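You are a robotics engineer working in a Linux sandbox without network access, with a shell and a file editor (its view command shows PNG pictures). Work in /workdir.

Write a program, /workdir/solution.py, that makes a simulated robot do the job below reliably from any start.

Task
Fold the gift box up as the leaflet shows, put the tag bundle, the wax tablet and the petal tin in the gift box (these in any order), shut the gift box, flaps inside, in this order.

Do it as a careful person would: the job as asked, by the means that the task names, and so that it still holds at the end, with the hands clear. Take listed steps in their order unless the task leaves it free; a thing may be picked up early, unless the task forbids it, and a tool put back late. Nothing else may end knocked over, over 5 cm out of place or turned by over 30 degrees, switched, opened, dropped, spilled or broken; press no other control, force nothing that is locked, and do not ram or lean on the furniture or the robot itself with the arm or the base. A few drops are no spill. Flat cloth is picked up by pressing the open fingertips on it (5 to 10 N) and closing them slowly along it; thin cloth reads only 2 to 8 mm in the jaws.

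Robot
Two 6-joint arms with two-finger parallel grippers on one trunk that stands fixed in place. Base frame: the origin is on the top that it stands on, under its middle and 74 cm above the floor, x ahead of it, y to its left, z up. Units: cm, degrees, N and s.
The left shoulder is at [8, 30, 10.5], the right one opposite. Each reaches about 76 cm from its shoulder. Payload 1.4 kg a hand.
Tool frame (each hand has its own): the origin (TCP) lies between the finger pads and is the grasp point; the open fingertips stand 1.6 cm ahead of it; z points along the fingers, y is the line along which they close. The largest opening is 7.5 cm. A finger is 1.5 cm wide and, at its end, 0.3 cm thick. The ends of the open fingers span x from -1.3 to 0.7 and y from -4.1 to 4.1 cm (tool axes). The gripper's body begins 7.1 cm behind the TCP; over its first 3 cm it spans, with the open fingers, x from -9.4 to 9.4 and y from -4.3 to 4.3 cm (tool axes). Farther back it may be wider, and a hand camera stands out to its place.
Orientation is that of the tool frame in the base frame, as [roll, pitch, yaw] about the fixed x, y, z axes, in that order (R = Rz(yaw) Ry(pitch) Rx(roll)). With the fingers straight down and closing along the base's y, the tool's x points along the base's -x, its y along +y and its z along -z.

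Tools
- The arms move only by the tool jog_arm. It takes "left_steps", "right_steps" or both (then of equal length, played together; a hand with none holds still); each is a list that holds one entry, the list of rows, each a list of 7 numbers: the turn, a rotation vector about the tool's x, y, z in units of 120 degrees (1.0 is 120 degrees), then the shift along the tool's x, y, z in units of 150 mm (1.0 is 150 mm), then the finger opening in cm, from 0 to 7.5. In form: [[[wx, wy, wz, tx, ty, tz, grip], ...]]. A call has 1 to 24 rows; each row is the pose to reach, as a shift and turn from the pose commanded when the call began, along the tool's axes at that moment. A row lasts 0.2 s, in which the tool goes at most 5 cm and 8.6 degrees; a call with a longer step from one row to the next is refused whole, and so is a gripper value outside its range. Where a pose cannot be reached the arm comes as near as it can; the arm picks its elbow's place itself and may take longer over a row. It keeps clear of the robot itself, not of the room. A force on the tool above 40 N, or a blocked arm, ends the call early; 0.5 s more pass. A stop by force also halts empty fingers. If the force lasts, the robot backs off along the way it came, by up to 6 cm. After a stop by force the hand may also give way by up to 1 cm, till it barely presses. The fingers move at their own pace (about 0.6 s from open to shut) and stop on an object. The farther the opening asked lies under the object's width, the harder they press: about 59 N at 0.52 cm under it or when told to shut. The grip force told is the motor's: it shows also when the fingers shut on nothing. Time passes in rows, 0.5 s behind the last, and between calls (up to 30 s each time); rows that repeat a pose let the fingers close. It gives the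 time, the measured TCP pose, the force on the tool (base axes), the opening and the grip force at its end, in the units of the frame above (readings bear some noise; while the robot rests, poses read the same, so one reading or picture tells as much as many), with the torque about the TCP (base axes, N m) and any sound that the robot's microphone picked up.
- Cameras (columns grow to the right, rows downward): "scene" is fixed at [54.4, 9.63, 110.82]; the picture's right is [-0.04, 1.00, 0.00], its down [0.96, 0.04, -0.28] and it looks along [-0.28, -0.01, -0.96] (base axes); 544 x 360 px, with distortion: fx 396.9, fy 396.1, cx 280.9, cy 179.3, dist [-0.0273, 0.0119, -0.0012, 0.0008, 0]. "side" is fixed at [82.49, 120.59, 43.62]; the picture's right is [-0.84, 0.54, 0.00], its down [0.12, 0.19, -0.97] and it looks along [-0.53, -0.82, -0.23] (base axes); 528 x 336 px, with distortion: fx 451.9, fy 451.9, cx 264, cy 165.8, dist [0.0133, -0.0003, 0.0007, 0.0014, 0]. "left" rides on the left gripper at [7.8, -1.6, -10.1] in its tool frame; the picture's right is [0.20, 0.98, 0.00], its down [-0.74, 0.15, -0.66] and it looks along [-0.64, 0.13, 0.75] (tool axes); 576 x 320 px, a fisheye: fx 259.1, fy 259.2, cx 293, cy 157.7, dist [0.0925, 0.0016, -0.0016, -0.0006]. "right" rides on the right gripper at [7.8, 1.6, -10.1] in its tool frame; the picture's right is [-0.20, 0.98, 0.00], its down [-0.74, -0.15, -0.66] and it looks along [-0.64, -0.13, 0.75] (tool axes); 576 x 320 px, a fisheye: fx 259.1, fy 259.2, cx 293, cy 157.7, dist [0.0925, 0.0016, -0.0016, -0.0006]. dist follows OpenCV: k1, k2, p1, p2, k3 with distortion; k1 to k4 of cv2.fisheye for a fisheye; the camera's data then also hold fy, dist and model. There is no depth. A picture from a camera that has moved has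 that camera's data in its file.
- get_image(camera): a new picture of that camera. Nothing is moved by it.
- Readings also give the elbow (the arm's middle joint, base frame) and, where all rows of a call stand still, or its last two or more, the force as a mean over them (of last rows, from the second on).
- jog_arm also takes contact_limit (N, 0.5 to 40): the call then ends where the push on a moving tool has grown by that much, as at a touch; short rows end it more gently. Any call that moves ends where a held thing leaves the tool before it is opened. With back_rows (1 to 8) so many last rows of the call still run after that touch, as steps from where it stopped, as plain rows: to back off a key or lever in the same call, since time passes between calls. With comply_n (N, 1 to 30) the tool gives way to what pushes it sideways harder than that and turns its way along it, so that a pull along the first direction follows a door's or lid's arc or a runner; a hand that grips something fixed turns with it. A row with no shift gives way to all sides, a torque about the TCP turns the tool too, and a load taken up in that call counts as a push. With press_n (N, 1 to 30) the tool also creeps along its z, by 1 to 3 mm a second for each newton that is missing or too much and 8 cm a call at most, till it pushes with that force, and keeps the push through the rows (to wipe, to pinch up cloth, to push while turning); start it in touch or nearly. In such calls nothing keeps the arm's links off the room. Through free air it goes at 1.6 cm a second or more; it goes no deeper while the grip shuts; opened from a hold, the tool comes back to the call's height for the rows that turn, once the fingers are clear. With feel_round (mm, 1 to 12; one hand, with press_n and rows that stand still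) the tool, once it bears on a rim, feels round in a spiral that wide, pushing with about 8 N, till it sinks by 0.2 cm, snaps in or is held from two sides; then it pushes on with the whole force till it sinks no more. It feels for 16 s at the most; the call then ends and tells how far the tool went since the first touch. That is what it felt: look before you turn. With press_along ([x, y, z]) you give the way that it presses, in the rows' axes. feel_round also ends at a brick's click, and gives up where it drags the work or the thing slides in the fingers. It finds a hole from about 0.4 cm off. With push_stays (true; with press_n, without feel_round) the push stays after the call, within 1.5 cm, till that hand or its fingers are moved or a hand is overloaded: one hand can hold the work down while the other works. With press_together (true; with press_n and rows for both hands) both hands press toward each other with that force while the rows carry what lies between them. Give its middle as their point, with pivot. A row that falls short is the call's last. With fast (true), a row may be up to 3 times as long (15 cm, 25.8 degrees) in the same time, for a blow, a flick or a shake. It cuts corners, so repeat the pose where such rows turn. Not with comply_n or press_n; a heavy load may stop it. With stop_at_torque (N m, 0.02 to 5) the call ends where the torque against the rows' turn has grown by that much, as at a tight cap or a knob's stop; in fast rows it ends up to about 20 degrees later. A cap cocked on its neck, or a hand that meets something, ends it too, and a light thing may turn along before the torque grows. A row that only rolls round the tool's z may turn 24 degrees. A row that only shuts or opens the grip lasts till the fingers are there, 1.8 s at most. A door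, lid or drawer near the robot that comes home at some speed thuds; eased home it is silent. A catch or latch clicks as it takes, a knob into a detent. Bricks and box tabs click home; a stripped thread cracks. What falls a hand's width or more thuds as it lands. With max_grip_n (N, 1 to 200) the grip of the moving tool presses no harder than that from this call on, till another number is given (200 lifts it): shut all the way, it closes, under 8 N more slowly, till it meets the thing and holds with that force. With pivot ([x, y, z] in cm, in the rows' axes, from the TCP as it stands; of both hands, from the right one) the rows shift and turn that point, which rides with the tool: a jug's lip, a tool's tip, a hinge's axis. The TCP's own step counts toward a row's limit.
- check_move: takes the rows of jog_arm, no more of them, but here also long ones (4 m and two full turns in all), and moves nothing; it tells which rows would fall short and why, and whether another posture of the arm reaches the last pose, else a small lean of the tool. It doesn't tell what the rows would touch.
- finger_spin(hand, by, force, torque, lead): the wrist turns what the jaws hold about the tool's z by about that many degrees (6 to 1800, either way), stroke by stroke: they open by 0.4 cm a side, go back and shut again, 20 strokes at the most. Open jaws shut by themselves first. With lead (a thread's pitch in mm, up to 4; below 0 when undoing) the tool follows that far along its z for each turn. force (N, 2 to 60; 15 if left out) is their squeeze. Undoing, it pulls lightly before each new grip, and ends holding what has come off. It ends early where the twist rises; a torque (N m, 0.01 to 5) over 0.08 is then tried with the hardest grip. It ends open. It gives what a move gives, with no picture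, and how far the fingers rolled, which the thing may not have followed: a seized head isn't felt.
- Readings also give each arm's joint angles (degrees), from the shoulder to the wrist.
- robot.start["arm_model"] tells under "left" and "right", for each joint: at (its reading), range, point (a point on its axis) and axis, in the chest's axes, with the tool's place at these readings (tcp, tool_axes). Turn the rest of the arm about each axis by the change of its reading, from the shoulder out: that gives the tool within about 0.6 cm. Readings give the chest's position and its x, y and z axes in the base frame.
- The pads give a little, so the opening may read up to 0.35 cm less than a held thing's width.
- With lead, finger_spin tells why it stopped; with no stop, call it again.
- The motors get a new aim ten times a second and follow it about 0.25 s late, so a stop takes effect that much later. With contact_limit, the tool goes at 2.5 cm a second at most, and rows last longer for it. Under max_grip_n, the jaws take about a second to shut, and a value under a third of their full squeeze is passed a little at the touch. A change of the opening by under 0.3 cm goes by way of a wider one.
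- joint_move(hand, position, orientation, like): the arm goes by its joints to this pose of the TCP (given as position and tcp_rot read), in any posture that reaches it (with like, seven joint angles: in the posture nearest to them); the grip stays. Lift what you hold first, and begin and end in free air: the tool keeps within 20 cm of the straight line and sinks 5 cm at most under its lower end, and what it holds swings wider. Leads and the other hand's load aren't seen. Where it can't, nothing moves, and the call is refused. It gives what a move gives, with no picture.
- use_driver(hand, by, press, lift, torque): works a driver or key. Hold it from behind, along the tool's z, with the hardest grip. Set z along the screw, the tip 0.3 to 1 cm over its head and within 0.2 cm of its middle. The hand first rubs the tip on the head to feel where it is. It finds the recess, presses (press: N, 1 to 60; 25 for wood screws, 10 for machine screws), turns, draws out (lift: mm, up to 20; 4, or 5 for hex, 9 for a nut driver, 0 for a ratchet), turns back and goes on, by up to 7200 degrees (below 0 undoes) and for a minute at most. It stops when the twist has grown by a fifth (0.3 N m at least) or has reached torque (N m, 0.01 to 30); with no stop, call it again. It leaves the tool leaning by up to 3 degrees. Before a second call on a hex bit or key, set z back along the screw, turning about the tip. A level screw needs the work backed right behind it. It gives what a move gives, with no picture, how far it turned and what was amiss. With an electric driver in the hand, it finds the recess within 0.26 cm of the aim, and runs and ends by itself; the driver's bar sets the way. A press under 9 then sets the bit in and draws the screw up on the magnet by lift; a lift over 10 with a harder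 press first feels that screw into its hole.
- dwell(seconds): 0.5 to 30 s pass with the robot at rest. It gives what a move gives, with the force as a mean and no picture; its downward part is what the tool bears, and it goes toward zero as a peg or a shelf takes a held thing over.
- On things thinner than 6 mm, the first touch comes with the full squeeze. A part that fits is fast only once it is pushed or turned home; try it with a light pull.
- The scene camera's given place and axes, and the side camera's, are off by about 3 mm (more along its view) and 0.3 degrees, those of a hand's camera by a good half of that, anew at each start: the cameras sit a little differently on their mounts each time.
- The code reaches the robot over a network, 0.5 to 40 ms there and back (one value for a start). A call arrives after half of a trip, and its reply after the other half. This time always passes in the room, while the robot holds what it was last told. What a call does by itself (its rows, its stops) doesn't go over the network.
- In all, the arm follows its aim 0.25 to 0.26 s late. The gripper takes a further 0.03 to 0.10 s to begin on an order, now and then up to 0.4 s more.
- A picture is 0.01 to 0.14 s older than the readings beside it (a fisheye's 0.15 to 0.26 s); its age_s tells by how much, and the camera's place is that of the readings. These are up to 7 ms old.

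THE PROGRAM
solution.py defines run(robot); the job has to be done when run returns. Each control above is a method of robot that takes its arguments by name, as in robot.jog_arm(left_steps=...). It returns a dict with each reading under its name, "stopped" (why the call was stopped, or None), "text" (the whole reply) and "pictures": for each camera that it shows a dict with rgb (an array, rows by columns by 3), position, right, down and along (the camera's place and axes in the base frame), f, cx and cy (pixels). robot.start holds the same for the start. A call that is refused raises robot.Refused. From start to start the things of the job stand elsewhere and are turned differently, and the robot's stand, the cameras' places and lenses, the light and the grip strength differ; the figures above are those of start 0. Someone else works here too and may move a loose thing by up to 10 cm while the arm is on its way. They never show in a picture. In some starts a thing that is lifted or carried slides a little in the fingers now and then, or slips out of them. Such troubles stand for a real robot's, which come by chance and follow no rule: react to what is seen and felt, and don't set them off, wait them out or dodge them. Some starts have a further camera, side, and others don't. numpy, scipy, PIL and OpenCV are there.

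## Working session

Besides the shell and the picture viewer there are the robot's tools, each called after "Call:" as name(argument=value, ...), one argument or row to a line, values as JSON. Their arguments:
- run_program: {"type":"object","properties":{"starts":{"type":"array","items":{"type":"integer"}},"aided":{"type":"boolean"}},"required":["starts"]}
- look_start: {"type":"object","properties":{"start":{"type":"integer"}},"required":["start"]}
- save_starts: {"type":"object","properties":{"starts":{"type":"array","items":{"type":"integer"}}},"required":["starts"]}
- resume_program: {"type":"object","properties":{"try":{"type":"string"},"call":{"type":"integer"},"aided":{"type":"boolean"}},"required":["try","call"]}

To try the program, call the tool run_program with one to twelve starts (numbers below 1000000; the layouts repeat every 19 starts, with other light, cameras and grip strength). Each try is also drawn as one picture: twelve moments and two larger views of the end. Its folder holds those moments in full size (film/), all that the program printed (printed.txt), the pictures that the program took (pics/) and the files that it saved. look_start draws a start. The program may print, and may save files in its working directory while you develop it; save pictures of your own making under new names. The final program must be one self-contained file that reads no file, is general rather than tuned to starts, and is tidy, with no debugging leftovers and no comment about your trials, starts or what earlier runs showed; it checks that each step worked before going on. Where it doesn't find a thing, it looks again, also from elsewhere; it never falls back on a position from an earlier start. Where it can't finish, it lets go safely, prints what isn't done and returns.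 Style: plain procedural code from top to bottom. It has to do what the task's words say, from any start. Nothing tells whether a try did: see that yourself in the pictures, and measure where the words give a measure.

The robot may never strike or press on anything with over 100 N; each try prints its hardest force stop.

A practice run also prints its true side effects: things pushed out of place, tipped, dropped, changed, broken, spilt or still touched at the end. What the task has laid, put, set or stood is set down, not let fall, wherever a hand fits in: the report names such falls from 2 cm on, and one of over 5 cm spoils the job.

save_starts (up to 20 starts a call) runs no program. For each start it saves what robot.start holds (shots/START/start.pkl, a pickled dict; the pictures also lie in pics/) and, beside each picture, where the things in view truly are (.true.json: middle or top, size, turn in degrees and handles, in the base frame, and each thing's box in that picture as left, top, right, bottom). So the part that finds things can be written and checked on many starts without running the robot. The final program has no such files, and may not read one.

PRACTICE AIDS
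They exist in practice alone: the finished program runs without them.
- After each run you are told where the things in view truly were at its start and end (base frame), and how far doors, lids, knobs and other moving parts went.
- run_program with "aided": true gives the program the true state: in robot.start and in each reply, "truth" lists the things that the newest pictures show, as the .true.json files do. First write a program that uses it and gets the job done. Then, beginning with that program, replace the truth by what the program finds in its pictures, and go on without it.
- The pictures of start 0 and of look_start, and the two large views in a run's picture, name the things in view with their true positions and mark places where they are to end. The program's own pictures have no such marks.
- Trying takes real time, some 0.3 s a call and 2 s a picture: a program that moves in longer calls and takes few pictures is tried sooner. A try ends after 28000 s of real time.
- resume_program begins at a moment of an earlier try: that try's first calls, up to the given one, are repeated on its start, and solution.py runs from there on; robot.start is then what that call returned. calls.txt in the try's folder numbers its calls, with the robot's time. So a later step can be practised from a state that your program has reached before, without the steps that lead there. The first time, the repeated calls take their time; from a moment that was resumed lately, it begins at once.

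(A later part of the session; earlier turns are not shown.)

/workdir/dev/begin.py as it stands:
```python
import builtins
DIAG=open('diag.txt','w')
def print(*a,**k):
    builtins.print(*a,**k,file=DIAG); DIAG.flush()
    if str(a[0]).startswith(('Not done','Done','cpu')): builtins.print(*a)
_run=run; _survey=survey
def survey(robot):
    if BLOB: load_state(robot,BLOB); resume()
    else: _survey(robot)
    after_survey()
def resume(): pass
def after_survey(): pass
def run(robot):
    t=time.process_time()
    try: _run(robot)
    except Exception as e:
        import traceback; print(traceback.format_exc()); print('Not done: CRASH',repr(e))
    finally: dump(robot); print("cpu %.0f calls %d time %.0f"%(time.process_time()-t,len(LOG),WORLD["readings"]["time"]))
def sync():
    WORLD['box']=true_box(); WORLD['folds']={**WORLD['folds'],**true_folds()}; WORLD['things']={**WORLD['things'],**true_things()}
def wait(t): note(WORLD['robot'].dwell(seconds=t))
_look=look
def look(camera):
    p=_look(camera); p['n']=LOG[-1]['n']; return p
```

```bash
cd /workdir; cat dev/sum.sh; grep -v "^ *rehearse" runs/059_start50/diag.txt | sed -n '/^\[161\]/,/^\[301\]/p' | cut -c1-260 | head -90
```

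```text
#!/bin/bash
# sum.sh RUNGLOB : compact log; V=1 adds the looks, V=2 all
P="after |FAILED|Not done|Done|short|stopped|leant|Traceback|Error|^cpu|  reach|UNSEEN|left the|heard"
[ "$V" = 1 ] && P="$P| see |share|rehearse|resync"; [ "$V" = 2 ] && P="."
for r in "$@"; do for d in /workdir/runs/${r}*; do echo "== ${d##*/}"; grep -E "$P" $d/diag.txt | awk -v a=${A:-0} -v b=${B:-99999} '{if (match($0,/\[[0-9]+\] /)) n=substr($0,RSTART+1,RLENGTH-3)+0; if(n>=a&&n<=b)print}' | sed -E '/ see /!s/(FE|BE|S)[+-]=(8[0-9]|9[0-9]) ?//g; s/ FW=(8[7-9]|9[01]) WT=[78][0-9] IW=(9|10)[0-9]//; s/move the box within reach/move/; s/after //; s/ the / /g; s/([ (-])0\.([0-9])/\1.\2/g; s/  +/ /g' | cut -c1-${W:-140}; done; done
[161] see S-,FE- 0.97 S-=86 FE-=83 sll(-0.2 -0.2 0.2) slr(-0.1 -0.3 -0.7) ERR box(-0.12 -0.26 0.2)
[161] after turn an ear in: box(0.1 0.3 -0.2) FE+=82 FE-=83 BE+=83 BE-=-1 S+=84 S-=84 BW=-1
PLAN turn an ear in 15.21 | l az-5 dip76 cam157 fingers 0.5 | r az-51 dip75 cam-122 itself 0.4 | gap 0.6
PLAN move the box within reach 1.86 | l az-161 dip85 cam99 | r az13 dip85 cam113 | gap 4.8
[166] see  0.96 sll(0.0 -0.0 0.1) slr(0.0 -0.1 0.1) ERR box(0.04 -0.30 -0.1)
[167]   3: box(-0.0 0.3 0.1) BW=-0 LID=-0 | l tip(-0.8 7.6 0.1) d(0.1 0.4 -0.2) F(-0 -2 12) | r tip(-15.6 -7.8 0.1) d(-0.6 -0.0 -0.2) F(2 1 13)
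[168]   4: box(0.1 -0.4 0.6) | l tip(-0.9 7.4 0.1) d(0.1 0.3 -0.2) F(0 8 7) | r tip(-15.7 -8.0 0.1) d(-0.7 -0.0 -0.2) F(-6 4 9)
[169]   5: box(0.2 -1.3 1.0) | l tip(-1.0 7.4 0.1) d(0.2 0.2 -0.2) F(-0 9 10) | r tip(-15.6 -8.2 0.1) d(-0.7 -0.2 -0.2) F(-6 4 9)
[170]   6: box(0.4 -2.2 1.8) | l tip(-1.0 7.4 0.1) d(0.2 0.2 -0.2) F(2 9 8) | r tip(-15.6 -8.2 0.0) d(-0.7 -0.1 -0.3) F(-5 4 9)
[171]   7: box(0.4 -2.3 1.9) | l tip(-1.0 7.3 0.2) d(0.2 0.1 -0.1) F(3 5 5) | r tip(-15.5 -8.3 0.1) d(-0.6 -0.2 -0.2) F(-6 3 9)
[172]   8: box(0.4 -2.3 2.0) | l tip(-1.0 7.3 0.2) d(0.2 0.0 -0.1) F(3 5 6) | r tip(-15.5 -8.3 0.0) d(-0.6 -0.3 -0.2) F(-9 2 8)
[173]   9: box(0.4 -2.3 1.9) | l tip(-1.1 7.3 0.2) d(0.2 0.0 -0.1) F(4 2 6) | r tip(-15.5 -8.3 0.1) d(-0.5 -0.3 -0.2) F(-10 2 9)
[174]   12: box(0.4 -2.2 2.3) | l tip(-1.0 7.1 5.3) d(0.1 -0.0 0.0) F(1 -0 -3) | r tip(-14.8 -8.0 5.4) d(0.2 0.1 0.1) F(-0 -1 -2)
[179] see box 0.96 sll(0.0 0.1 -0.6) slr(-0.2 -0.2 -0.3) ERR box(0.01 -0.32 -0.3)
[179] after move the box within reach: box(-0.0 0.3 0.3) FE+=82 FE-=83 BE+=83 BE-=-1 S+=84 S-=84
PLAN turn an ear in 3.40 | l az-1 dip76 cam157 joints 0.8 fingers 0.5 | r az21 dip50 cam-76 itself 0.4 | gap 1.4
[185] see  0.96 sll(-0.2 -0.0 0.1) slr(0.0 0.1 -0.0) ERR box(-0.16 -0.30 -0.3)
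[187]   2: box(0.5 0.3 0.0) | l tip(-8.7 -9.2 1.7) d(0.3 0.3 -0.5) F(-1 -1 2) w3.99
[188]   3: box(0.6 -0.1 -0.6) BE-=20 | l tip(-8.7 -8.5 1.8) d(0.1 -0.2 -0.4) F(-1 -10 2) w0.20
[190]   9: box(0.6 -0.1 -0.8) BE-=134 BW=-3 LID=3 | l tip(-4.4 -7.6 2.0) d(0.0 -0.0 -0.3) F(-1 7 -4) w0.20
[192]   12: box(0.6 -0.1 -0.8) BE-=82 BW=-0 LID=0 | l tip(-6.6 -6.9 1.9) d(0.2 -0.2 -0.4) F(1 -3 -2) w0.19
[193]   13: box(0.6 -0.1 -0.8) BE-=80 | l tip(-6.7 -6.5 2.1) d(0.0 0.2 -0.3) F(1 1 -4) w2.01
[194]   14: box(0.6 -0.1 -0.8) | l tip(-7.0 -5.7 6.5) d(-0.0 0.2 -0.3) F(1 0 -3) w2.01
[201] see S-,BE- 0.98 S-=84 BE-=81 moved(0.2 -0.5 -0.8) sll(-0.2 -0.0 0.2) slr(-0.2 -0.3 -1.0) ERR box(-0.19 -0.26 -0.3)
[201] after turn an ear in: box(0.2 0.3 0.3) FE+=82 FE-=83 BE+=83 BE-=80 S+=84 S-=84
PLAN raise the front wall 0.27 | l az-90 dip40 cam-180 | r az8 dip62 cam-123 | gap 5.9
[206] see  0.96 sll(-0.2 -0.1 0.2) slr(0.1 -0.2 0.1) ERR box(-0.06 -0.21 -0.4)
[208]   5: box(0.1 0.2 0.4) FW=11 WT=2 | l tip(13.1 6.5 -2.1) d(-0.5 0.5 -0.3) F(-2 1 -7)
[209]   6: box(0.2 0.1 -0.5) FW=21 WT=4 IW=2 | l tip(12.7 6.6 -0.4) d(-0.4 0.3 -0.6) F(-0 4 -9)
[210]   7: box(0.3 0.0 -1.3) FW=38 | l tip(12.0 6.7 1.9) d(-0.0 0.2 -0.1) F(0 4 -7)
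[211]   8: box(0.3 -0.0 -1.6) FE+=83 FW=54 | l tip(10.7 6.8 3.5) d(0.2 0.2 -0.1) F(7 2 -3)
[212]   9: box(0.3 -0.0 -1.7) FE+=86 FE-=86 S+=82 S-=83 FW=71 WT=6 IW=4 | l tip(9.0 6.2 5.2) d(0.3 -0.4 0.6) F(6 -0 -1)
[213]   10: box(0.3 -0.0 -1.6) FE+=88 FE-=88 FW=83 | l tip(7.3 6.1 5.6) d(0.1 -0.4 0.5) F(7 0 0)
[214]   11: box(0.3 -0.0 -1.6) FE+=90 FE-=90 FW=91 WT=4 IW=3 | l tip(6.5 6.2 5.6) d(0.4 -0.3 0.4) F(7 -1 1)
[216]   15: box(0.3 -0.0 -1.3) FE+=83 FE-=84 FW=52 WT=1 IW=2 | l tip(13.2 11.4 5.9) d(0.4 0.0 0.0) F(-1 -3 -2)
[222] see FW,WT 0.95 FW=47 WT=16 sll(-0.1 -0.2 0.2) slr(0.2 -0.1 0.5) ERR box(-0.13 -0.08 0.6) WT 16/1
[222] after raise the front wall: box(0.1 0.1 -0.6) FE+=83 FE-=84 BE+=82 BE-=80 S+=82 S-=83 FW=52 WT=1 IW=1
PLAN crease the front wall's top 2.42 | l az-90 dip45 cam90 joints 0.9 fingers 0.7 | r az7 dip62 cam-173 | gap 3.0
[227] see  0.95 sll(-0.2 -0.1 0.1) slr(0.0 -0.2 0.0) ERR box(-0.15 -0.15 0.3) WT 15/1
[229]   3: box(0.1 0.1 -0.2) FE+=88 FE-=88 FW=83 WT=3 IW=3 | l tip(5.7 4.8 6.7) d(-0.7 -0.1 0.2) F(5 -2 2) w1.97
[230]   4: box(0.1 0.1 -0.0) FE+=90 FE-=90 FW=91 WT=0 IW=-1 | l tip(5.8 4.8 6.6) d(-0.7 -0.1 0.1) F(2 2 5) w0.23
[231]   5: box(0.1 0.1 -0.0) FE+=103 FE-=103 S+=81 S-=81 FW=92 WT=8 IW=6 | l tip(5.0 4.8 6.5) d(-0.8 -0.1 0.1) F(5 -1 7) w0.23
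[232]   6: box(0.1 0.1 -0.0) FE-=104 WT=19 IW=13 | l tip(4.3 4.8 6.1) d(-0.7 -0.1 -0.1) F(-0 1 13) w0.23
[233]   7: FE+=96 FE-=96 FW=91 WT=38 | l tip(3.8 4.7 5.6) d(-0.7 -0.2 -0.2) F(-0 6 11) w0.23
[234]   8: box(0.1 0.0 -0.4) FE+=88 FE-=88 FW=83 WT=51 | l tip(4.5 4.8 5.6) d(-0.4 -0.2 -0.1) F(-2 5 10) w0.23
[235]   9: box(0.1 0.0 -0.4) FE+=86 FE-=86 FW=72 WT=66 IW=12 | l tip(5.2 4.8 5.3) d(-0.3 -0.2 -0.1) F(-2 -0 8) w0.23
[236]   10: box(0.1 0.0 -0.4) FE+=83 FE-=84 FW=61 WT=82 | l tip(5.9 4.8 5.0) d(-0.0 -0.2 -0.2) F(-2 -5 7) w0.23
[238]   13: box(0.1 0.1 0.2) tilt1 FW=51 WT=51 IW=2 | l tip(8.3 4.8 5.8) d(0.3 -0.1 0.0) F(-3 5 -0) w0.23
   [239] stopped in row 2 (right hand): the force on the tool passed its limit at 40 N (the readings are from after the stop); the commanded pose is now the measured one
[239]   14: box(0.1 0.1 0.2) WT=49 | l tip(8.2 4.9 5.6) d(0.0 0.0 0.0) F(-1 0 -1) w2.02
   FAILED
   resync right [ 0.35 -0.11  0.69  0.89  2.26 -1.36]
[251] see WT,IW 0.90 WT=45 IW=12 moved(-0.5 -0.4 -1.0) sll(-0.2 -0.1 0.3) slr(0.1 -0.2 -0.3) ERR box(-0.09 -0.16 -0.1) IW 12/1 BE- 81/67
[251] after crease the front wall's top: box(0.1 0.2 0.1) FE+=83 FE-=83 BE+=82 BE-=67 S+=81 S-=79 FW=51 WT=49 IW=1
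PLAN lock the inner wall 2.15 | l az-90 dip66 cam90 palm 0.5 fingers 1.4 | r az13 dip50 cam-114 | gap 1.9
[256] see  0.89 sll(-0.2 -0.1 0.3) slr(0.1 -0.1 0.1) ERR box(-0.02 -0.19 -0.5) IW 10/1 BE- 80/67 WT 43/49
[258]   4: box(0.1 0.2 0.4) FE+=88 FE-=90 FW=82 WT=58 | l tip(6.7 1.6 6.8) d(-0.3 -0.2 0.2) F(5 -5 2) w4.96
[259]   5: box(0.1 0.2 0.4) FE+=101 FE-=102 S+=83 S-=83 FW=92 WT=63 IW=7 | l tip(5.4 1.6 5.9) d(-0.2 -0.2 0.3) F(5 -3 5) w4.93
[260]   6: box(0.1 0.2 0.4) FE-=100 S+=87 S-=87 WT=79 IW=11 | l tip(5.2 1.6 4.8) d(0.2 -0.1 -0.1) F(2 -0 8) w4.93
[261]   7: box(0.1 0.2 0.4) FE+=94 FE-=94 S+=91 S-=91 WT=99 IW=18 | l tip(5.2 1.7 3.4) d(0.3 -0.1 -0.4) F(2 -2 9) w4.60
[262]   8: box(0.1 0.2 0.4) IW=30 | l tip(4.1 2.1 2.3) d(-0.6 0.3 -0.5) F(1 -1 9) w3.69
[263]   9: box(0.1 0.2 0.4) FE+=93 FE-=93 IW=50 | l tip(4.8 2.3 1.3) d(-0.2 0.6 -0.6) F(-1 -3 6) w2.89
[264]   10: box(0.1 0.2 0.4) FE+=90 FE-=90 FW=89 WT=97 IW=60 | l tip(5.0 2.4 1.0) d(-0.2 0.6 -0.4) F(-1 1 5) w2.44
[265]   11: box(0.1 0.2 0.5) S+=89 S-=89 WT=81 IW=83 | l tip(5.3 2.3 1.1) d(-0.2 0.6 -0.0) F(1 1 5) w1.91
[266]   12: box(0.1 0.2 0.7) WT=70 IW=110 | l tip(5.9 2.3 1.1) d(0.0 0.6 -0.1) F(-4 7 1) w0.89
[267]   13: box(0.1 0.2 0.6) | l tip(5.6 2.3 1.1) d(0.2 0.5 -0.1) F(1 5 1) w0.89
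[268]   14: box(0.1 0.2 0.6) | l tip(5.8 2.3 1.1) d(-0.4 0.5 -0.1) F(-6 7 1) w0.89
[269]   15: box(0.1 0.2 0.3) IW=109 | l tip(5.6 2.1 1.1) d(-0.2 0.3 -0.0) F(1 4 0) w0.98
[270]   16: box(0.1 0.2 0.5) | l tip(5.5 2.2 0.8) d(-0.3 0.4 0.1) F(2 2 19) w0.99
   [271] heard: click, click
[271]   17: box(0.1 0.1 0.3) WT=82 IW=98 | l tip(5.7 2.5 0.1) d(-0.3 0.7 -0.4) F(-2 -0 21) w0.95
[272]   18: box(0.1 0.1 0.2) | l tip(5.7 2.1 0.6) d(-0.1 0.2 0.0) F(2 2 -0) w0.95
[273]   36: box(0.1 0.1 0.2) IW=97 | l tip(6.0 1.8 1.3) d(0.2 -0.1 -0.0) F(-1 -0 -5) w3.02
[274]   37: box(0.1 0.1 0.2) | l tip(6.0 1.4 7.2) d(0.3 -0.5 0.2) F(1 -0 -2) w3.02
[275]   41: box(0.1 0.1 0.2) | l tip(6.1 1.3 9.1) d(0.3 -0.5 0.1) F(0 -0 -3) w3.02
[281] see FW,WT,IW 0.96 FW=89 WT=78 IW=101 sll(-0.0 -0.1 0.4) slr(-0.2 -0.5 -0.3) ERR box(-0.05 -0.20 -0.2) BE- 80/67
[281] after lock the inner wall: box(0.0 0.2 0.2) FE+=90 FE-=90 BE+=82 BE-=67 S+=89 S-=89 FW=89 WT=82 IW=97
PLAN raise the back wall 1.70 | l az-90 dip45 cam90 joints 0.6 | r az-32 dip75 cam137 | gap 23.7
[284] see  0.96 sll(-0.2 -0.1 0.1) ERR box(-0.12 -0.20 -0.1) BE- 80/67
[285]   2: box(0.1 0.2 0.1) | l tip(5.7 -0.1 2.0) d(-0.1 0.1 -0.2) F(1 1 3) w2.18
[286]   3: box(0.2 0.2 0.3) IW=99 | l tip(5.9 -0.1 2.1) d(0.2 0.1 -0.2) F(0 -2 -2) w0.88
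   [287] stopped in row 23 (left hand): the force on the tool passed its limit at 40 N (the readings are from after the stop); the commanded pose is now the measured one
[287]   8: box(-6.8 -1.2 1.2) tilt68 BE-=70 FW=91 WT=79 IW=101 BW=14 LID=54 | l tip(0.2 -0.0 16.6) d(0.0 0.0 0.0) F(-4 1 6) w1.66
   FAILED
   resync left [ 0.1   0.3  -0.25 -3.91  1.15  0.8 ]
   share 0.49
   share 0.67
   share 0.68
[296] see BW,LID 0.93 BW=11 LID=17 moved(0.9 3.2 8.8) sll(-0.2 -0.1 -0.1) ERR box(0.13 -0.37 -0.6) IW 99/66 FE- 91/85 BE- 68/74 BW 11/4
[296] after raise the back wall: box(-0.1 0.4 0.6) FE+=85 FE-=85 BE+=82 BE-=74 S+=87 S-=87 FW=54 WT=52 IW=66 BW=4 W-=1
```

```bash
cd /workdir; sed -n '/^\[193\]/,$p' runs/059_start48/diag.txt | cut -c1-220 | head -70
```

```text
[193] see S-,FE- 0.96 S-=83 FE-=82 slr(0.1 -0.0 0.3) sll(-0.0 0.3 -0.5) ERR box(0.26 -0.08 -0.2)
[193] after turn an ear in: box(-0.3 0.1 0.2) FE+=82 FE-=82 BE+=82 S+=83 S-=83
PLAN turn an ear in 1.29 | r az90 dip83 cam-22 | l az-71 dip75 cam-1 itself 1.1 | gap 3.2
[200] see  0.95 slr(-0.0 -0.0 -0.2) sll(0.1 0.1 -0.2) ERR box(0.21 -0.09 0.0)
[211] see  0.95 slr(-0.0 -0.3 -0.1) sll(0.1 0.1 -0.2) ERR box(0.27 -0.04 0.2)
PLAN turn an ear in 0.31 | r az90 dip83 cam-22 | l az-72 dip75 cam-1 itself 1.1 | gap 3.1
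[222] see  0.94 slr(-0.0 0.0 -0.2) sll(0.1 0.1 -0.2) ERR box(0.20 -0.09 -0.0)
PLAN turn an ear in 1.88 | r az90 dip87 cam-0 joints 0.1 lag 1.3 | l az-72 dip75 cam-1 itself 1.1 | gap 2.3
[233] see  0.95 slr(-0.0 -0.2 -0.1) sll(0.1 0.1 -0.2) ERR box(0.26 -0.04 0.2)
PLAN turn an ear in 0.30 | r az90 dip83 cam-22 | l az-72 dip75 cam-1 itself 1.1 | gap 3.1
[244] see  0.93 slr(-0.1 0.0 -0.2) sll(0.1 0.1 -0.2) ERR box(0.19 -0.09 -0.0)
   rehearse [29.44  0.36] 1 [] [0.5 0.  0.8 0.7]
PLAN turn an ear in 1.54 | r az90 dip87 cam-22 | l az-72 dip75 cam-1 itself 1.1 | gap 2.1
[255] see  0.95 slr(-0.0 -0.0 -0.2) sll(0.1 0.1 -0.2) ERR box(0.20 -0.09 -0.0)
[266] see  0.94 slr(-0.1 -0.2 -0.1) sll(0.1 0.1 -0.2) ERR box(0.25 -0.05 0.1)
PLAN turn an ear in 0.32 | r az90 dip84 cam-22 | l az-72 dip75 cam-1 itself 1.1 | gap 3.0
[277] see  0.94 slr(-0.1 -0.0 -0.2) sll(0.1 0.1 -0.2) ERR box(0.20 -0.09 -0.1)
PLAN turn an ear in 1.79 | r az90 dip87 cam-0 joints 0.1 lag 1.4 | l az-72 dip75 cam-1 itself 1.1 | gap 2.2
[288] see  0.95 slr(-0.0 -0.2 -0.1) sll(0.1 0.1 -0.2) ERR box(0.25 -0.05 0.2)
PLAN turn an ear in 0.32 | r az90 dip84 cam-22 | l az-72 dip75 cam-1 itself 1.1 | gap 3.0
[299] see  0.95 slr(-0.1 -0.0 -0.2) sll(0.1 0.1 -0.2) ERR box(0.21 -0.09 0.0)
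   rehearse [29.46  0.37] 1 [] [0.5 0.  0.8 0.7]
PLAN turn an ear in 1.48 | r az90 dip86 cam-22 | l az-72 dip75 cam-1 itself 1.1 | gap 2.3
[310] see  0.94 slr(-0.1 0.0 -0.2) sll(0.1 0.1 -0.2) ERR box(0.19 -0.10 -0.0)
[321] see  0.94 slr(-0.1 -0.2 -0.1) sll(0.1 0.1 -0.2) ERR box(0.23 -0.06 0.1)
PLAN turn an ear in 0.34 | r az90 dip84 cam-22 | l az-72 dip75 cam-1 itself 1.1 | gap 2.9
[332] see  0.93 slr(-0.1 0.0 -0.2) sll(0.1 0.1 -0.2) ERR box(0.19 -0.11 -0.1)
PLAN turn an ear in 1.59 | r az90 dip87 cam-0 joints 0.1 | l az-72 dip75 cam-1 itself 1.1 | gap 2.1
[343] see  0.94 slr(-0.1 -0.2 -0.1) sll(0.1 0.1 -0.2) ERR box(0.22 -0.07 0.1)
PLAN turn an ear in 0.35 | r az90 dip85 cam-22 | l az-72 dip75 cam-1 itself 1.1 | gap 2.8
[354] see  0.94 slr(-0.0 -0.0 -0.2) sll(0.1 0.1 -0.2) ERR box(0.20 -0.09 -0.0) FE- 87/82
   rehearse [29.45  0.36] 1 [] [0.5 0.  0.8 0.7]
PLAN turn an ear in 1.53 | r az90 dip87 cam-22 | l az-72 dip75 cam-1 itself 1.1 | gap 2.1
[365] see  0.94 slr(-0.1 -0.0 -0.2) sll(0.1 0.1 -0.2) ERR box(0.21 -0.10 -0.0) FE- 88/82
[376] see  0.94 slr(-0.0 -0.2 -0.1) sll(0.1 0.1 -0.2) ERR box(0.24 -0.08 0.1) FE- 88/82
PLAN turn an ear in 0.34 | r az90 dip84 cam-22 | l az-72 dip75 cam-1 itself 1.1 | gap 2.9
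[387] see  0.94 slr(-0.0 -0.0 -0.2) sll(0.1 0.1 -0.2) ERR box(0.22 -0.09 -0.0) FE- 89/82
PLAN turn an ear in 1.84 | r az90 dip87 cam-0 joints 0.1 lag 1.3 | l az-72 dip75 cam-1 itself 1.1 | gap 2.2
[398] see  0.94 slr(-0.1 -0.2 -0.1) sll(0.1 0.1 -0.2) ERR box(0.26 -0.04 0.1) FE- 89/82
PLAN turn an ear in 0.32 | r az90 dip84 cam-22 | l az-72 dip75 cam-1 itself 1.1 | gap 3.0
[409] see  0.93 slr(-0.1 -0.0 -0.2) sll(0.1 0.1 -0.2) ERR box(0.22 -0.10 -0.0) FE- 89/82
Not done: could not turn an ear in.
cpu 402 calls 413 time 1450
```

```bash
cd /workdir; cat src/d_plan.py
```

```text
# ---------------------------------------------------------------- keeping clear

EASY, IMPOSSIBLE = 2.2, 10.0  # costs of plans
SWEEP = np.array([1, 1, 1, 0.7, 0.6, 0.4])  # how far a degree of each joint takes the hand, as against the first

# Balls (x, y, z, radius) that fill a finger (y from its pad outward) and the rest of a hand, in the tool's frame.
FINGER = np.array([[-0.1, 0.2, 1.1, 0.5], [-0.6, 0.3, -0.2, 0.8], [-0.5, 0.5, -1.8, 1.0], [-2.2, 0.5, -1.9, 1.0],
                   [-0.8, 1.0, -4.2, 1.4], [-3.6, 0.9, -3.8, 1.3], [-6.0, 0.7, -5.1, 1.3], [-8.5, 0.5, -5.9, 1.2],
                   [-1.0, 0.6, -6.3, 1.6]])
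PALM = np.array([[-0.6, -3, -8, 1.5], [-0.6, 3, -8, 1.5], [-0.6, 0, -8, 1.5], [-8, -3, -8, 1.5], [-8, 3, -8, 1.5],
                 [-8, 0, -8.3, 1.8], [-4.4, -3, -8, 1.5], [-4.4, 3, -8, 1.5], [-4.4, 0, -10.5, 3], [-4.4, 0, -13.5, 3],
                 [-4.4, 0, -16.7, 3.6], [1, 0, -11.3, 0.9], [3.2, 0, -11.3, 1.1], [5.5, 0, -11.3, 1.3]])
MAST = np.array([[0, 0, 1.5, 4.7], [0, 0, 6, 3.2]] + [[-0.243 * z, 0, 8 + z, 1.5] for z in range(2, 50, 3)])
# Balls that fill the shoulder, upper arm, forearm and wrist in the square posture, from the arm's foot.
LINKS = [np.array([[x, 0, z, radius] for x, z, radius in balls]) for balls in (
    [(2, 10, 4.2)], [(2, z, 3.5) for z in (16, 21, 26, 31)],
    [(2, 37, 4.5), (3, 42.5, 5.4), (7, 43, 4), (11, 43, 3.5), (15, 43, 3.5), (19, 43, 3.5), (23, 43, 4), (26.5, 43, 4.3)],
    [(30.5, 38, 3.6), (30.5, 35.5, 3.3), (33.8, 35.5, 3.7)])]


def carried(T, balls):
    centres = apply(T, balls[..., :3])
    return np.concatenate([centres, np.broadcast_to(balls[..., 3:], centres.shape[:-1] + (1,))], -1)


def hand_balls(hand, grip):
    """The fingers' balls, from the tips back and in pairs, then the rest of the hand's."""
    fingers = np.stack([FINGER, FINGER * [1, -1, 1, 1]], 1).reshape(-1, 4)
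    shut = np.vstack([fingers, PALM, [8.25, -1.9 * SIDE[hand], -10.8, 1.7]])
    outward = np.zeros_like(shut)
    outward[:len(fingers), 1] = np.sign(fingers[:, 1]) / 2
    return shut + np.multiply.outer(grip, outward)


def arm_balls(hand, q, grip, truly=True):
    """Balls that fill the hand and then the arm, where they truly are or where the motors think they are."""
    links, foot = link_motions(hand, q + truly * unseen(hand, q)), np.r_[ARM[hand]["points"][0, :2], 0, 0]
    balls = np.concatenate([carried(links[-1] @ ARM[hand]["tool"], hand_balls(hand, grip))]
                           + [carried(T, own + foot) for T, own in zip(links, LINKS)], -2)
    return balls + truly * np.r_[ARM[hand]["shift"], 0]


HAND = 2 * len(FINGER) + len(PALM) + 1
# How much larger each of an arm's balls is taken to be when the robot keeps clear of itself.
SHYNESS = np.repeat([0, 0.7, 0, -0.5, 0.3, -0.7, -0.9, -0.5, -1.5], [12, 6, 10, 4, 1, 1, 4, 5, 6])


def gap(a, b):
    """The least distance between two sets of balls."""
    a, b = np.reshape(a, (-1, 4)), np.reshape(b, (-1, 4))
    return (cdist(a[:, :3], b[:, :3]) - a[:, 3:] - b[:, 3]).min(initial=99.0)


def plates():
    """Balls that fill the arms' feet and the plates that they stand on."""
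    return [[*(ARM[hand]["points"][0][:2] + [0, y]), 3, 3.1] for hand in HANDS for y in np.linspace(-7.3, 7.3, 5)]


def self_gap(hand, q, grip):
    """The least gap between an arm and the rest of the robot."""
    balls = arm_balls(hand, np.atleast_2d(q), grip, False)
    balls[..., 3] += SHYNESS
    own = np.linalg.norm(balls[:, :HAND, None, :3] - balls[:, None, HAND:HAND + 10, :3], axis=3)
    return min(gap(balls, MAST), gap(balls[:, :HAND], plates()), (own - balls[:, :HAND, None, 3] - balls[:, None, HAND:HAND + 10, 3]).min())


def box_points(box, folds):
    """Points all over the card, panel by panel."""
    poses = panel_poses(folds)
    return {name: apply(box @ poses[name], GRIDS[name]) for name in PANELS}


def box_shape(changes=None, touched=(), box=None):
    """The box, with some folds changed, as an obstacle: all of it for a hand, less the touched panels for its fingers."""
    points = box_points(WORLD["box"] if box is None else box, {**WORLD["folds"], **(changes or {})})
    untouched = [points[name] for name in points if name not in touched]
    return cKDTree(np.vstack(list(points.values()))), np.vstack(untouched + [-99 * UP])


def swept(folds, touched=()):
    """The shape that the box sweeps on its way through folds."""
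    shapes = [box_shape(each, touched) for each in folds]
    return cKDTree(np.unique(np.vstack([tree.data for tree, _ in shapes]), axis=0)), np.unique(np.vstack([rest for _, rest in shapes]), axis=0)


def finger_gap(T, grip, points):
    x, y, z = apply(inverse(T), points).T
    y = np.abs(y) - grip / 2
    thickness = np.minimum(0.76 - 0.29 * z, 2.2)
    slope = 0.75 * (z - np.interp(x, [-9.4, -6, -4, -2, -0.7, 0.7], [-5, -3.9, -2.4, 0, 1.6, 3.4]))
    return np.max([-y, y - thickness, x - 0.6, -9.4 - x, z - 1.6, -7.1 - z, slope], axis=0).min()


def filling(name):
    """Balls that fill a thing, in its own frame."""
    length, width, height = THINGS[name]
    spots = [(x, y) for x in np.linspace(-1, 1, 5) * (length / 2 - 0.9) for y in np.linspace(-1, 1, 3) * (width / 2 - 0.9)]
    return np.array([[x, y, height - 0.9, 1.0] for x, y in spots if length > width or np.hypot(x, y) < width / 2 - 0.6])


def box_gap(shape, balls):
    return min(9, (shape[0].query(balls[:, :3], distance_upper_bound=9)[0] - balls[:, 3]).min())


def margins(hand, path, qs):
    """How much room a path leaves to each kind of obstacle, in units of what is just comfortable; the quick checks come first."""
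    grip, thing = np.array([point["grip"] for point in path]), path[0].get("thing")
    yield "joints", min(room(hand, qs).min() - 2, 100 - np.abs(np.diff(qs, axis=0)).max(initial=0)) / 8
    balls = arm_balls(hand, qs, grip)
    ahead, aside, height = np.moveaxis(apply(inverse(WORLD["table"]), balls[..., :3]), -1, 0)
    yield "table", (np.maximum(ahead, height) - balls[..., 3])[:, 4:HAND].min() / 0.7
    behind, right, left = WORLD["bounds"]
    yield "walls", (np.min([ahead + height / 2 - behind, aside - right, left - aside], axis=0) - balls[..., 3]).min()
    told = qs + lag_for(hand, qs, [point["push"] for point in path])
    yield "lag", room(hand, told).min() / 2
    yield "itself", (self_gap(hand, told, np.maximum(grip, np.r_[0, grip[:-1]])) - 1.3) / 1.5
    others = np.vstack([plates()[2::5], *(carried(T, filling(name)) for name, T in WORLD["things"].items() if name != thing)])
    yield "things", gap(balls[:, :HAND], others) / 0.8
    shaped = [(point, own[len(FINGER) * 2:]) for point, own in zip(path, balls) if "shape" in point]
    yield "palm", min([box_gap(point["shape"], own) for point, own in shaped] + [9])
    yield "fingers", min([finger_gap(point["pose"], point["grip"], point["shape"][1]) for point, _ in shaped] + [9]) / 0.4
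    loads = [(point["shape"], carried(point["load"], filling(thing))) for point in path if "load" in point]
    yield "load", min([min(box_gap(shape, load), gap(load, [*MAST, *others]) / 4) for shape, load in loads] + [9]) / 0.3


def strain(margin):
    return np.exp(-max(margin, -3)) + (np.exp(-10 * margin) if margin > 0 else IMPOSSIBLE + 2)


def path_joints(hand, path):
    return joints_for(hand, np.array([point["pose"] for point in path]))


def is_near(T, point):
    D = T - point["pose"]
    return np.linalg.norm(D[:3, 3]) < 2.5 and np.linalg.norm(D[:3, :3]) < 0.25


def shortlist(hand, options, count):
    """The best few of the possible (cost, path) options, with what they cost once their lack of room is counted.
    One that begins where the hand is counts as cheaper, and one like a try that has failed as dearer."""
    best, marks = [], [(-1, aimed(hand))] + [(0.5, WORLD["box"] @ T) for T in ARM[hand]["failed"]]
    options = [(cost + sum(more for more, T in marks if len(path) > 1 and is_near(T, path[0])), path) for cost, path in options]
    for cost, path in sorted(options, key=lambda option: option[0]):
        limit = best[-1][0] if len(best) == count else IMPOSSIBLE
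        if cost > limit:
            break
        for _, margin in margins(hand, path, path_joints(hand, path)):
            cost += strain(margin)
            if cost > limit:
                break
        else:
            best = sorted(best + [(cost, path)], key=lambda option: option[0])[:count]
    return best


def both_ways(hand, path):
    """An arm's balls at each stop of a path: where they truly are, and where the motors are told to be."""
    qs, grip = path_joints(hand, path), np.array([point["grip"] for point in path])
    return np.array([arm_balls(hand, qs, grip), arm_balls(hand, qs + lag_for(hand, qs, [point["push"] for point in path]), grip, False)])


def arms_gap(first, second):
    """The least gap between two arms; paths of the same length are run side by side."""
    if first.shape == second.shape:
        return min(gap(a, b) for a, b in zip(np.concatenate(first), np.concatenate(second)))
    return min(gap(a, b) for a, b in zip(first, second))


def choose(options):
    """The pair of paths, one of each hand's options, that leaves most room, and its cost."""
    lists, best = [], (np.inf, None)
    for hand, count in zip(options, (24, 150)):
        lists.append([(cost, path, both_ways(hand, path)) for cost, path in shortlist(hand, options[hand], count)])
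        if not lists[-1]:
            return best
    for first, second in sorted(itertools.product(*lists), key=lambda pair: pair[0][0] + pair[1][0]):
        if first[0] + second[0] > best[0] - 0.1:
            break
        cost = first[0] + second[0] + strain((arms_gap(first[2], second[2]) - 1) / 2)
        if cost < best[0]:
            best = (cost, dict(zip(options, (first[1], second[1]))))
    return best


def cheapest(plans):
    """The first easy one of the (cost, plan) pairs, or else the best."""
    best = (np.inf, None)
    for count, plan in enumerate(plans):
        best = min(best, plan, key=lambda option: option[0])
        if best[0] < min(EASY + 0.15 * count, IMPOSSIBLE):
            break
    return best


def detours(first, last, is_free):
    """Ways between two postures: free ways are grown from both, and each new one is joined to the nearest from the other end."""
    chance, trees = np.random.default_rng(0), {1: [[first]], -1: [[last]]}

    def nearest(end, q):
        return min(trees[end], key=lambda way: np.linalg.norm((way[-1] - q) * SWEEP) + 5 * len(way))

    for end in 500 * [1, -1]:
        q = first + (last - first) * chance.random() + chance.normal([0, -8, -5, 0, 0, 0], [15, 15, 20, 20, 15, 25])
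        way = nearest(end, q)
        q += (way[-1] - q) * chance.uniform(0, 0.8)
        if is_free([way[-1], q]):
            trees[end].append(way + [q])
            yield (way + [q] + nearest(-end, q)[::-1])[::end]


def reach(hand, goal, limit=IMPOSSIBLE):
    """Swing a hand through free air to a stop, by the shortest way found that keeps clear, if that costs less than the limit."""
    first, last, grip = ARM[hand]["aim"], joints_for(hand, goal["pose"]), max(goal["grip"], ARM[hand]["grip"])
    if np.abs(first - last).max() < 0.5 and goal["grip"] == ARM[hand]["grip"]:
        return True
    other, shape = both_ways(OTHER[hand], [here(OTHER[hand])]), box_shape()

    def leeway(qs):
        path = [stop(T, grip, shape=shape) for T in true_pose(hand, qs)]
        for name, margin in margins(hand, path, qs):
            yield margin / {"joints": 1, "walls": 1, "fingers": 4}.get(name, 2)
        yield (arms_gap(both_ways(hand, path), other) - 1) / 2

    def cost_of(way, most=IMPOSSIBLE):
        qs = np.vstack([np.linspace(a, b, 2 + int(np.abs((b - a) * SWEEP).max() / 4)) for a, b in zip(way, way[1:])])
        cost = len(qs) / 80
        for margin, allowance in zip(leeway(qs), allowances):
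            cost += strain(margin + allowance)
            if cost > most:
                break
        return cost

    allowances = [max(0, 0.1 - min(ends)) for ends in zip(leeway(first[None]), leeway(last[None]))]
    raised = [[joints_for(hand, shifted(height * UP) @ true_pose(hand, q)) for q in (first, last)] for height in (5, 10, 16)]
    ways = [[first, last]] + [[first, *way, last] for a, b in raised for way in ([a], [b], [a, b], [a, ARM[hand]["home"], b])]
    best = (np.inf, None)
    for count, way in enumerate(itertools.chain(ways, detours(first, last, lambda way: cost_of(way) < 5))):
        best = min(best, (cost_of(way, best[0]), way), key=lambda option: option[0])
        if best[0] < min(1.5 + count / 16, IMPOSSIBLE):
            break
    if best[0] > 4: print("   reach", hand, "%.1f" % best[0])  # DEV
    if best[0] > limit or not swing(hand, best[1][1:], goal["grip"]):
        return False
    miss = between(chain(hand, last)[0], read_pose(hand))
    if np.linalg.norm(miss[:3]) > 0.8 or np.linalg.norm(miss[3:]) > 2:
        print("   resync", hand, miss)  # DEV
        ARM[hand]["told"] = ARM[hand]["told"] @ nudge(miss)
        return follow({hand: [goal]}, rest=1)
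    return True
```

```bash
cd /workdir; cat src/b_arm.py
```

```text
# ---------------------------------------------------------------- the arms

JOINTS = [0, 1, 3, 4, 5, 6]
STIFFNESS = np.radians([80, 80, 80, 10, 10, 10])         # N m per degree of lag
FRICTION = np.array([0.42, 0.9, 0.9, 0.75, 0.62, 0.58])  # degrees that a joint trails its aim
PLAY = 0.18                                              # degrees that a link trails its motor
DRAG = np.array([0, 0, 0, 0.7, 0, 0])                    # rows that it trails the others
SAG = np.array([0, 0.08, 0.28, 0.15, 0.15, 0])           # degrees per N m, unseen by the motors
SQUARE = np.array([0.0, 0, 90, 90, 90, 0])               # the posture with every axis along one of the base's
LINK_MIDDLES = (np.eye(6) + np.eye(6, k=1))[:5] / 2
BORNE = np.triu(np.ones((6, 6))) * [0, 1.5, 1.0, 0.45, 0.4, 0.7]  # kg of each link that each joint bears
WIDE = 7.5
TIP = np.array([-0.1, 0.0, 1.6])


def set_up_arm(hand, start):
    model = start["arm_model"][hand]
    chest = pose(np.array(start["chest axes"]).T, start["chest position"])
    tool = pose(Rotation.from_matrix(np.array(model["tool_axes"]).T).as_matrix(), model["tcp"])
    ARM[hand] = arm = {
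        "points": apply(chest, model["point"])[JOINTS],
        "axes": np.array([unit(chest[:3, :3] @ model["axis"][j]) for j in JOINTS]),
        "zero": np.array(model["at"])[JOINTS],
        "home": np.array(model["at"])[JOINTS],
        "range": np.maximum(np.array(model["range"])[JOINTS], [[-360], [-70], [-360], [-360], [-360], [-360]]),
        "tool": chest @ tool,
        "push": np.zeros(3),
        "lead": np.zeros(6),
        "slack": np.zeros(6),
        "grip": WIDE,
        "failed": [],
        "told": read_pose(hand),
    }
    tool, points, axes = chain(hand, SQUARE)
    points[:, 1] = points[0, 1]
    arm.update(zero=SQUARE, tool=tool, points=points, axes=np.round(axes))
    arm["mount"] = inverse(read_pose(hand)) @ given_camera(start["pictures"][hand])
    arm["home load"] = weight_load(hand, arm["home"])
    arm["aim"] = read_joints(hand)
    set_errors(hand, np.zeros(15))


def link_motions(hand, q):
    """How each link of the ideal arm has moved from the square posture."""
    arm = ARM[hand]
    return list(itertools.accumulate(map(about, arm["points"], arm["axes"], np.moveaxis(q - arm["zero"], -1, 0)), np.matmul))


def chain(hand, q):
    """Tool pose, joint points and joint axes of the ideal arm."""
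    arm, links = ARM[hand], link_motions(hand, q)
    return (links[-1] @ arm["tool"], np.stack([apply(T, point) for T, point in zip(links, arm["points"])], -2),
            np.stack([T[..., :3, :3] @ axis for T, axis in zip(links, arm["axes"])], -2))


def solve_chain(hand, T):
    """Joint angles of the ideal arm for the tool pose T. Out of reach, they lie beyond the joints' stops."""
    arm = ARM[hand]
    base, shoulder, elbow, bend, swivel, roll = arm["points"]
    wrist = np.r_[roll[:2], swivel[2]]
    upper, fore, short = (complex(v[2], v[0]) for v in (elbow - shoulder, bend - elbow, wrist - bend))
    D = T @ inverse(arm["tool"])
    x, y, z = np.moveaxis(apply(D, wrist) - base, -1, 0)
    swung = np.degrees(np.arctan2(y, x))
    M = turn(UP, -swung) @ D[..., :3, :3]
    pitch = np.arctan2(M[..., 0, 2], M[..., 2, 2])
    span = z + 1j * np.hypot(x, y) - complex(*(shoulder - base)[[2, 0]]) - short * np.exp(1j * pitch)
    cosine = (np.abs(span) ** 2 - abs(upper) ** 2 - abs(fore) ** 2) / (2 * abs(upper * fore))
    third = np.where(cosine < 0.98, np.arccos(np.clip(cosine, -1, 1)), -2) - np.angle(fore / upper)
    second = np.angle(span / (upper + fore * np.exp(1j * third)))
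    angles = np.stack([np.radians(swung), second, third, pitch - second - third,
                       -np.arcsin(np.clip(M[..., 1, 2], -1, 1)), np.arctan2(M[..., 1, 0], M[..., 1, 1])], -1)
    return SQUARE + np.degrees(angles) * np.sign(arm["axes"].sum(1))


def weight_load(hand, q):
    """Torque of the arm's own weight on each joint, N m."""
    T, points, axes = chain(hand, q)
    centres = np.concatenate([LINK_MIDDLES @ points, apply(T, [[-4, 0, -9]])], -2)
    moments = BORNE @ centres - BORNE.sum(1)[:, None] * points
    return 0.0981 * (moments[..., 0] * axes[..., 1] - moments[..., 1] * axes[..., 0])


def set_errors(hand, errors):
    """errors: six joint offsets, the tool's shift in the home posture, and the camera's slip on its mount."""
    arm = ARM[hand]
    arm["errors"] = errors
    arm["shift"] = chain(hand, arm["home"])[0][:3, 3] - chain(hand, arm["home"] + errors[:6])[0][:3, 3] + errors[6:9]


def unseen(hand, q):
    arm = ARM[hand]
    return arm["errors"][:6] + arm["slack"] + SAG * (weight_load(hand, q) - arm["home load"])


def true_pose(hand, q):
    """Where the tool truly is when the motors read q."""
    return shifted(ARM[hand]["shift"]) @ chain(hand, q + unseen(hand, q))[0]


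def joints_for(hand, T):
    """What the motors must read for the tool to be truly at T."""
    q = solve_chain(hand, shifted(-ARM[hand]["shift"]) @ T)
    return q - unseen(hand, q)


def room(hand, q):
    """Degrees from q to the nearest stop of a joint."""
    return np.minimum(q - ARM[hand]["range"][:, 0], ARM[hand]["range"][:, 1] - q).min(-1)


def read_pose(hand):
    readings = WORLD["readings"]
    R = Rotation.from_euler("xyz", readings[hand + "_tcp_rot"], degrees=True).as_matrix()
    return pose(R, readings[hand + "_position"])


def read_joints(hand):
    return solve_chain(hand, read_pose(hand))


def where(hand):
    return true_pose(hand, read_joints(hand))


def aimed(hand):
    return true_pose(hand, ARM[hand]["aim"])


def note(reply):
    WORLD["readings"].update(reply)
    WORLD["clicks"] += str(reply.get("heard")).count("click")
    return reply


def fill_in(paths, step, spin, least=1):
    """Poses along straight lines through the given ones, `step` cm and `spin` degrees apart at most, and how far along each is."""
    paths = np.array(paths)
    gaps = np.array([between(path[:-1], path[1:]) for path in paths])
    sizes = np.maximum(np.linalg.norm(gaps[..., :3], axis=2) / step, np.linalg.norm(gaps[..., 3:], axis=2) / spin)
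    counts = np.ceil(np.maximum(sizes.max(0), least) - 0.01).astype(int)
    parts = [(k, (i + 1) / count) for k, count in enumerate(counts) for i in range(count)]
    return [np.array([path[k] @ nudge(own[k] * t) for k, t in parts]) for path, own in zip(paths, gaps)], np.sum(parts, 1)


def levers(hand, q):
    """How far the fingertips go for a radian of each joint."""
    T, points, axes = chain(hand, q)
    return np.cross(axes, apply(T, TIP)[..., None, :] - points)


def lag_for(hand, qs, pushes):
    """How far the soft joints must be told beyond their places for the fingertips to push like that."""
    return (levers(hand, qs) * np.asarray(pushes)[:, None]).sum(2) / 100 / STIFFNESS


def halted():
    """Note that a move has failed, so that the next begins where the arms are."""
    for hand in HANDS:
        ARM[hand].update(aim=read_joints(hand), lead=np.zeros(6), push=np.zeros(3))
    return False


def send(poses, grips, **options):
    """Tell both arms their poses and openings, row by row.
    Card that springs from the jaws stops a call, and so may a joint that sticks; the rest is then sent again."""
    reasons = "left the tool|was blocked;"
    while len(grips[0]):
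        poses, along = fill_in([[ARM[hand]["told"], *own] for hand, own in zip(HANDS, poses)], 4.5, 7.5)
        grips, steps, done = np.clip(grips, 0, WIDE)[:, np.ceil(along - 1.001).astype(int)], {}, 24
        for hand, own, grip in zip(HANDS, poses, grips):
            moves = between(ARM[hand]["told"], own[:done])
            steps[hand + "_steps"] = [np.c_[moves[:, 3:] / 120, moves[:, :3] / 15, grip[:done]].tolist()]
        try:
            reply = note(WORLD["robot"].jog_arm(**steps, **options))
        except WORLD["robot"].Refused:
            return halted()
        for hand, own in zip(HANDS, poses):
            ARM[hand]["told"] = read_pose(hand) if reply["stopped"] else own[:done][-1]
        if reply["stopped"]:
            passing = re.search(r"in row (\d+).*(%s)" % reasons, reply["text"])
            if not passing:
                return halted()
            done, reasons = int(passing[1]) - 1, "left the tool"
        poses, grips = [own[done:] for own in poses], grips[:, done:]
    return all(float(miss) < 1.5 for miss in re.findall(r"short by ([\d.]+) cm", reply["text"]))


def play(rows, **options):
    """Run rows of joint angles, openings and pushes. Each joint is led by its friction and by the lag that gives the push."""
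    count = len(next(iter(rows.values()))[0])
    poses, grips = ({hand: [ARM[hand][key]] * count for hand in HANDS} for key in ("told", "grip"))
    for hand, (qs, grips[hand], pushes) in rows.items():
        leads = [ARM[hand]["lead"]]
        for change in np.diff(qs, axis=0, prepend=[read_joints(hand)]):
            leads.append(np.clip(leads[-1] + 6 * change, -FRICTION, FRICTION))
        poses[hand] = chain(hand, qs + leads[1:] + lag_for(hand, qs, pushes) + DRAG * np.diff(qs, axis=0, append=qs[-1:]))[0]
        ARM[hand].update(aim=qs[-1], lead=leads[-1], push=pushes[-1], grip=grips[hand][-1])
    return send(list(poses.values()), list(grips.values()), **options)


def stop(T, grip, push=(0, 0, 0), step=2.0, **more):
    """A point of a hand's path: its pose, its opening, the force it exerts, and the cm a row on the way there."""
    return {"pose": T, "grip": grip, "push": np.array(push, float), "step": step, **more}


def here(hand):
    return stop(aimed(hand), ARM[hand]["grip"], ARM[hand]["push"])


def follow(paths, rest=0, **options):
    """Move hands together in straight lines through the stops of their paths."""
    poses, grips, pushes, steps = (np.array([[point[key] for point in [here(hand)] + path] for hand, path in paths.items()])
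                                   for key in ("pose", "grip", "push", "step"))
    ramps = np.maximum(1, np.linalg.norm(np.diff(pushes, axis=1), axis=2).max(0) / 5)
    poses, along = fill_in(poses, steps[:, 1:], 5, ramps)
    keep, marks, rows = np.minimum(np.arange(len(along) + rest), len(along) - 1), np.arange(grips.shape[1]), {}
    for k, hand in enumerate(paths):
        qs = joints_for(hand, poses[k][keep])
        if room(hand, qs).min() < 0:
            return False
        rows[hand] = (qs, np.interp(along[keep], marks, grips[k]),
                      np.array([np.interp(along[keep], marks, part) for part in pushes[k].T]).T)
    return play(rows, **options)


def missing_push(hand, axes):
    """The force that would bring the fingertips from where they are to where they should be, along those axes."""
    arms = levers(hand, ARM[hand]["aim"]) * axes
    softness = arms.T @ (arms / STIFFNESS[:, None]) * np.radians(0.01) + 0.08 * np.eye(3)
    return np.linalg.solve(softness, (apply(aimed(hand), TIP) - apply(where(hand), TIP)) * axes)


def holds(hand, width):
    return width[0] < WORLD["readings"][hand + "_width"] < width[1]


def work(paths, **options):
    """Run paths side by side. A stop of the first may ask to `rest` some rows, `wait` some seconds, `insist` with up to so many N,
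    be made only `unless` so many clicks were heard, or check the `width` that the jaws hold. False if cut short or that check fails."""
    worker, first = next(iter(paths)), 0
    extra = {hand: np.zeros(3) for hand in paths}
    for last, point in enumerate(paths[worker], 1):
        if WORLD["clicks"] >= point.get("unless", np.inf):
            first = last
        if first == last or last < len(paths[worker]) and not {"rest", "insist"} & set(point):
            continue
        most = point.get("insist", 0)
        extra = {hand: more * most / max(np.max(most), np.linalg.norm(more), 1) for hand, more in extra.items()}
        parts = {hand: [dict(each, push=each["push"] + extra[hand]) for each in paths[hand][first:last]] for hand in paths}
        done = follow(parts, point.get("rest", 0), **options)
        tell("  %d" % last, *paths)  # DEV
        if not done or not holds(worker, point.get("width", (-9, 99))):
            return False
        if "wait" in point:
            note(WORLD["robot"].dwell(seconds=point["wait"]))
        extra = {hand: more + missing_push(hand, np.sign(most)) for hand, more in extra.items()}
        first = last
    return True


def swing(hand, way, grip, rest=1):
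    """Move a hand by its joints through the postures of `way`."""
    way = np.array([ARM[hand]["aim"], *way])
    fine = np.vstack([np.linspace(a, b, 9) for a, b in zip(way, way[1:])])
    poses = chain(hand, fine)[0]
    gaps = between(poses[:-1], poses[1:])
    rows = np.r_[0, np.cumsum(np.maximum(np.linalg.norm(gaps[:, :3], axis=1) / 3, np.linalg.norm(gaps[:, 3:], axis=1) / 5.5))]
    count = int(rows[-1]) + 1
    times = np.r_[0.4, np.arange(1, count), count - 0.4, [count] * (rest + 1)] * rows[-1] / count
    qs = np.array([np.interp(times, rows, joint) for joint in fine.T]).T
    return play({hand: (qs, np.full(len(qs), float(grip)), np.zeros((len(qs), 3)))})
```

```bash
cd /workdir; cat dev/w.py; cat dev/off.py | head -60; cat dev/mk.sh
```

```text
# w.py RUN CALL 'step expr' : why a step has no plan in the state at that call
exec(open('/workdir/dev/off.py').read())
def goto(run,n):
    for e in replay(run):
        if e['n']>=n: break
def whystep(step):
    for o in step['ways']():
        o={h:list(v) for h,v in o.items()}
        for h in o: why(step['label'][:10],h,o[h])
        print('  ->',choose(o)[0])
if __name__=='__main__' and len(sys.argv)>3:
    goto(sys.argv[1],int(sys.argv[2])); print(WORLD['box'][:2,3],yaw_of(WORLD['box']),WORLD['bounds'],WORLD['open'],{k:v[:2,3] for k,v in WORLD['things'].items()},WORLD['table'][:2,3])
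    whystep(eval(sys.argv[3]))
# offline helpers: exec the sources, load runs
import glob,pickle,json,os,sys
for f in ['a_geom','b_arm','c_see']+[os.path.basename(x)[:-3] for x in sorted(glob.glob('/workdir/src/[d-m]_*.py'))]+['dbg']:
    exec(compile(open('/workdir/src/%s.py'%f).read(),f,'exec'))
def load(run):
    d=sorted(glob.glob('/workdir/runs/%s'%run) or glob.glob('/workdir/runs/%s*'%run))[-1]
    return pickle.load(open(d+'/log.pkl','rb'))
def replay(run):
    D=load(run); WORLD['readings']=dict(D['start'])
    for e in D['log']:
        WORLD['readings'].update(e['r']); ARM.update({h:{'slack':np.zeros(6),'failed':[],**a} for h,a in e['arm'].items()}); WORLD.update(e['world'])
        yield e
def tile(ims,cols,f='/workdir/v/a.png'):
    h=max(i.shape[0] for i in ims);w=max(i.shape[1] for i in ims)
    W=np.zeros((h*((len(ims)+cols-1)//cols),w*cols,3),np.uint8)
    for k,i in enumerate(ims): W[h*(k//cols):,w*(k%cols):][:i.shape[0],:i.shape[1]]=i
    cv2.imwrite(f,W[...,::-1])
#!/bin/bash
# mk.sh experiment [run call]  -> solution.py (dev build); run+call embed the program state for resume_program
cd /workdir
cat src/[a-m]_*.py src/dbg.py dev/begin.py dev/$1.py > solution.py
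if [ -n "$2" ]; then python3 - $2 $3 >> solution.py <<'PY'
import pickle,sys,glob,base64
L=pickle.load(open(sorted(glob.glob('runs/%s'%sys.argv[1]) or glob.glob('runs/%s*'%sys.argv[1]))[-1]+'/log.pkl','rb'))['log']
e=[e for e in L if e['n']==int(sys.argv[2])][0]
print("BLOB='%s'"%base64.b64encode(pickle.dumps({k:e[k] for k in ('arm','world','n')})).decode())
PY
else echo "BLOB=None" >> solution.py; fi
python3 -m py_compile solution.py
```

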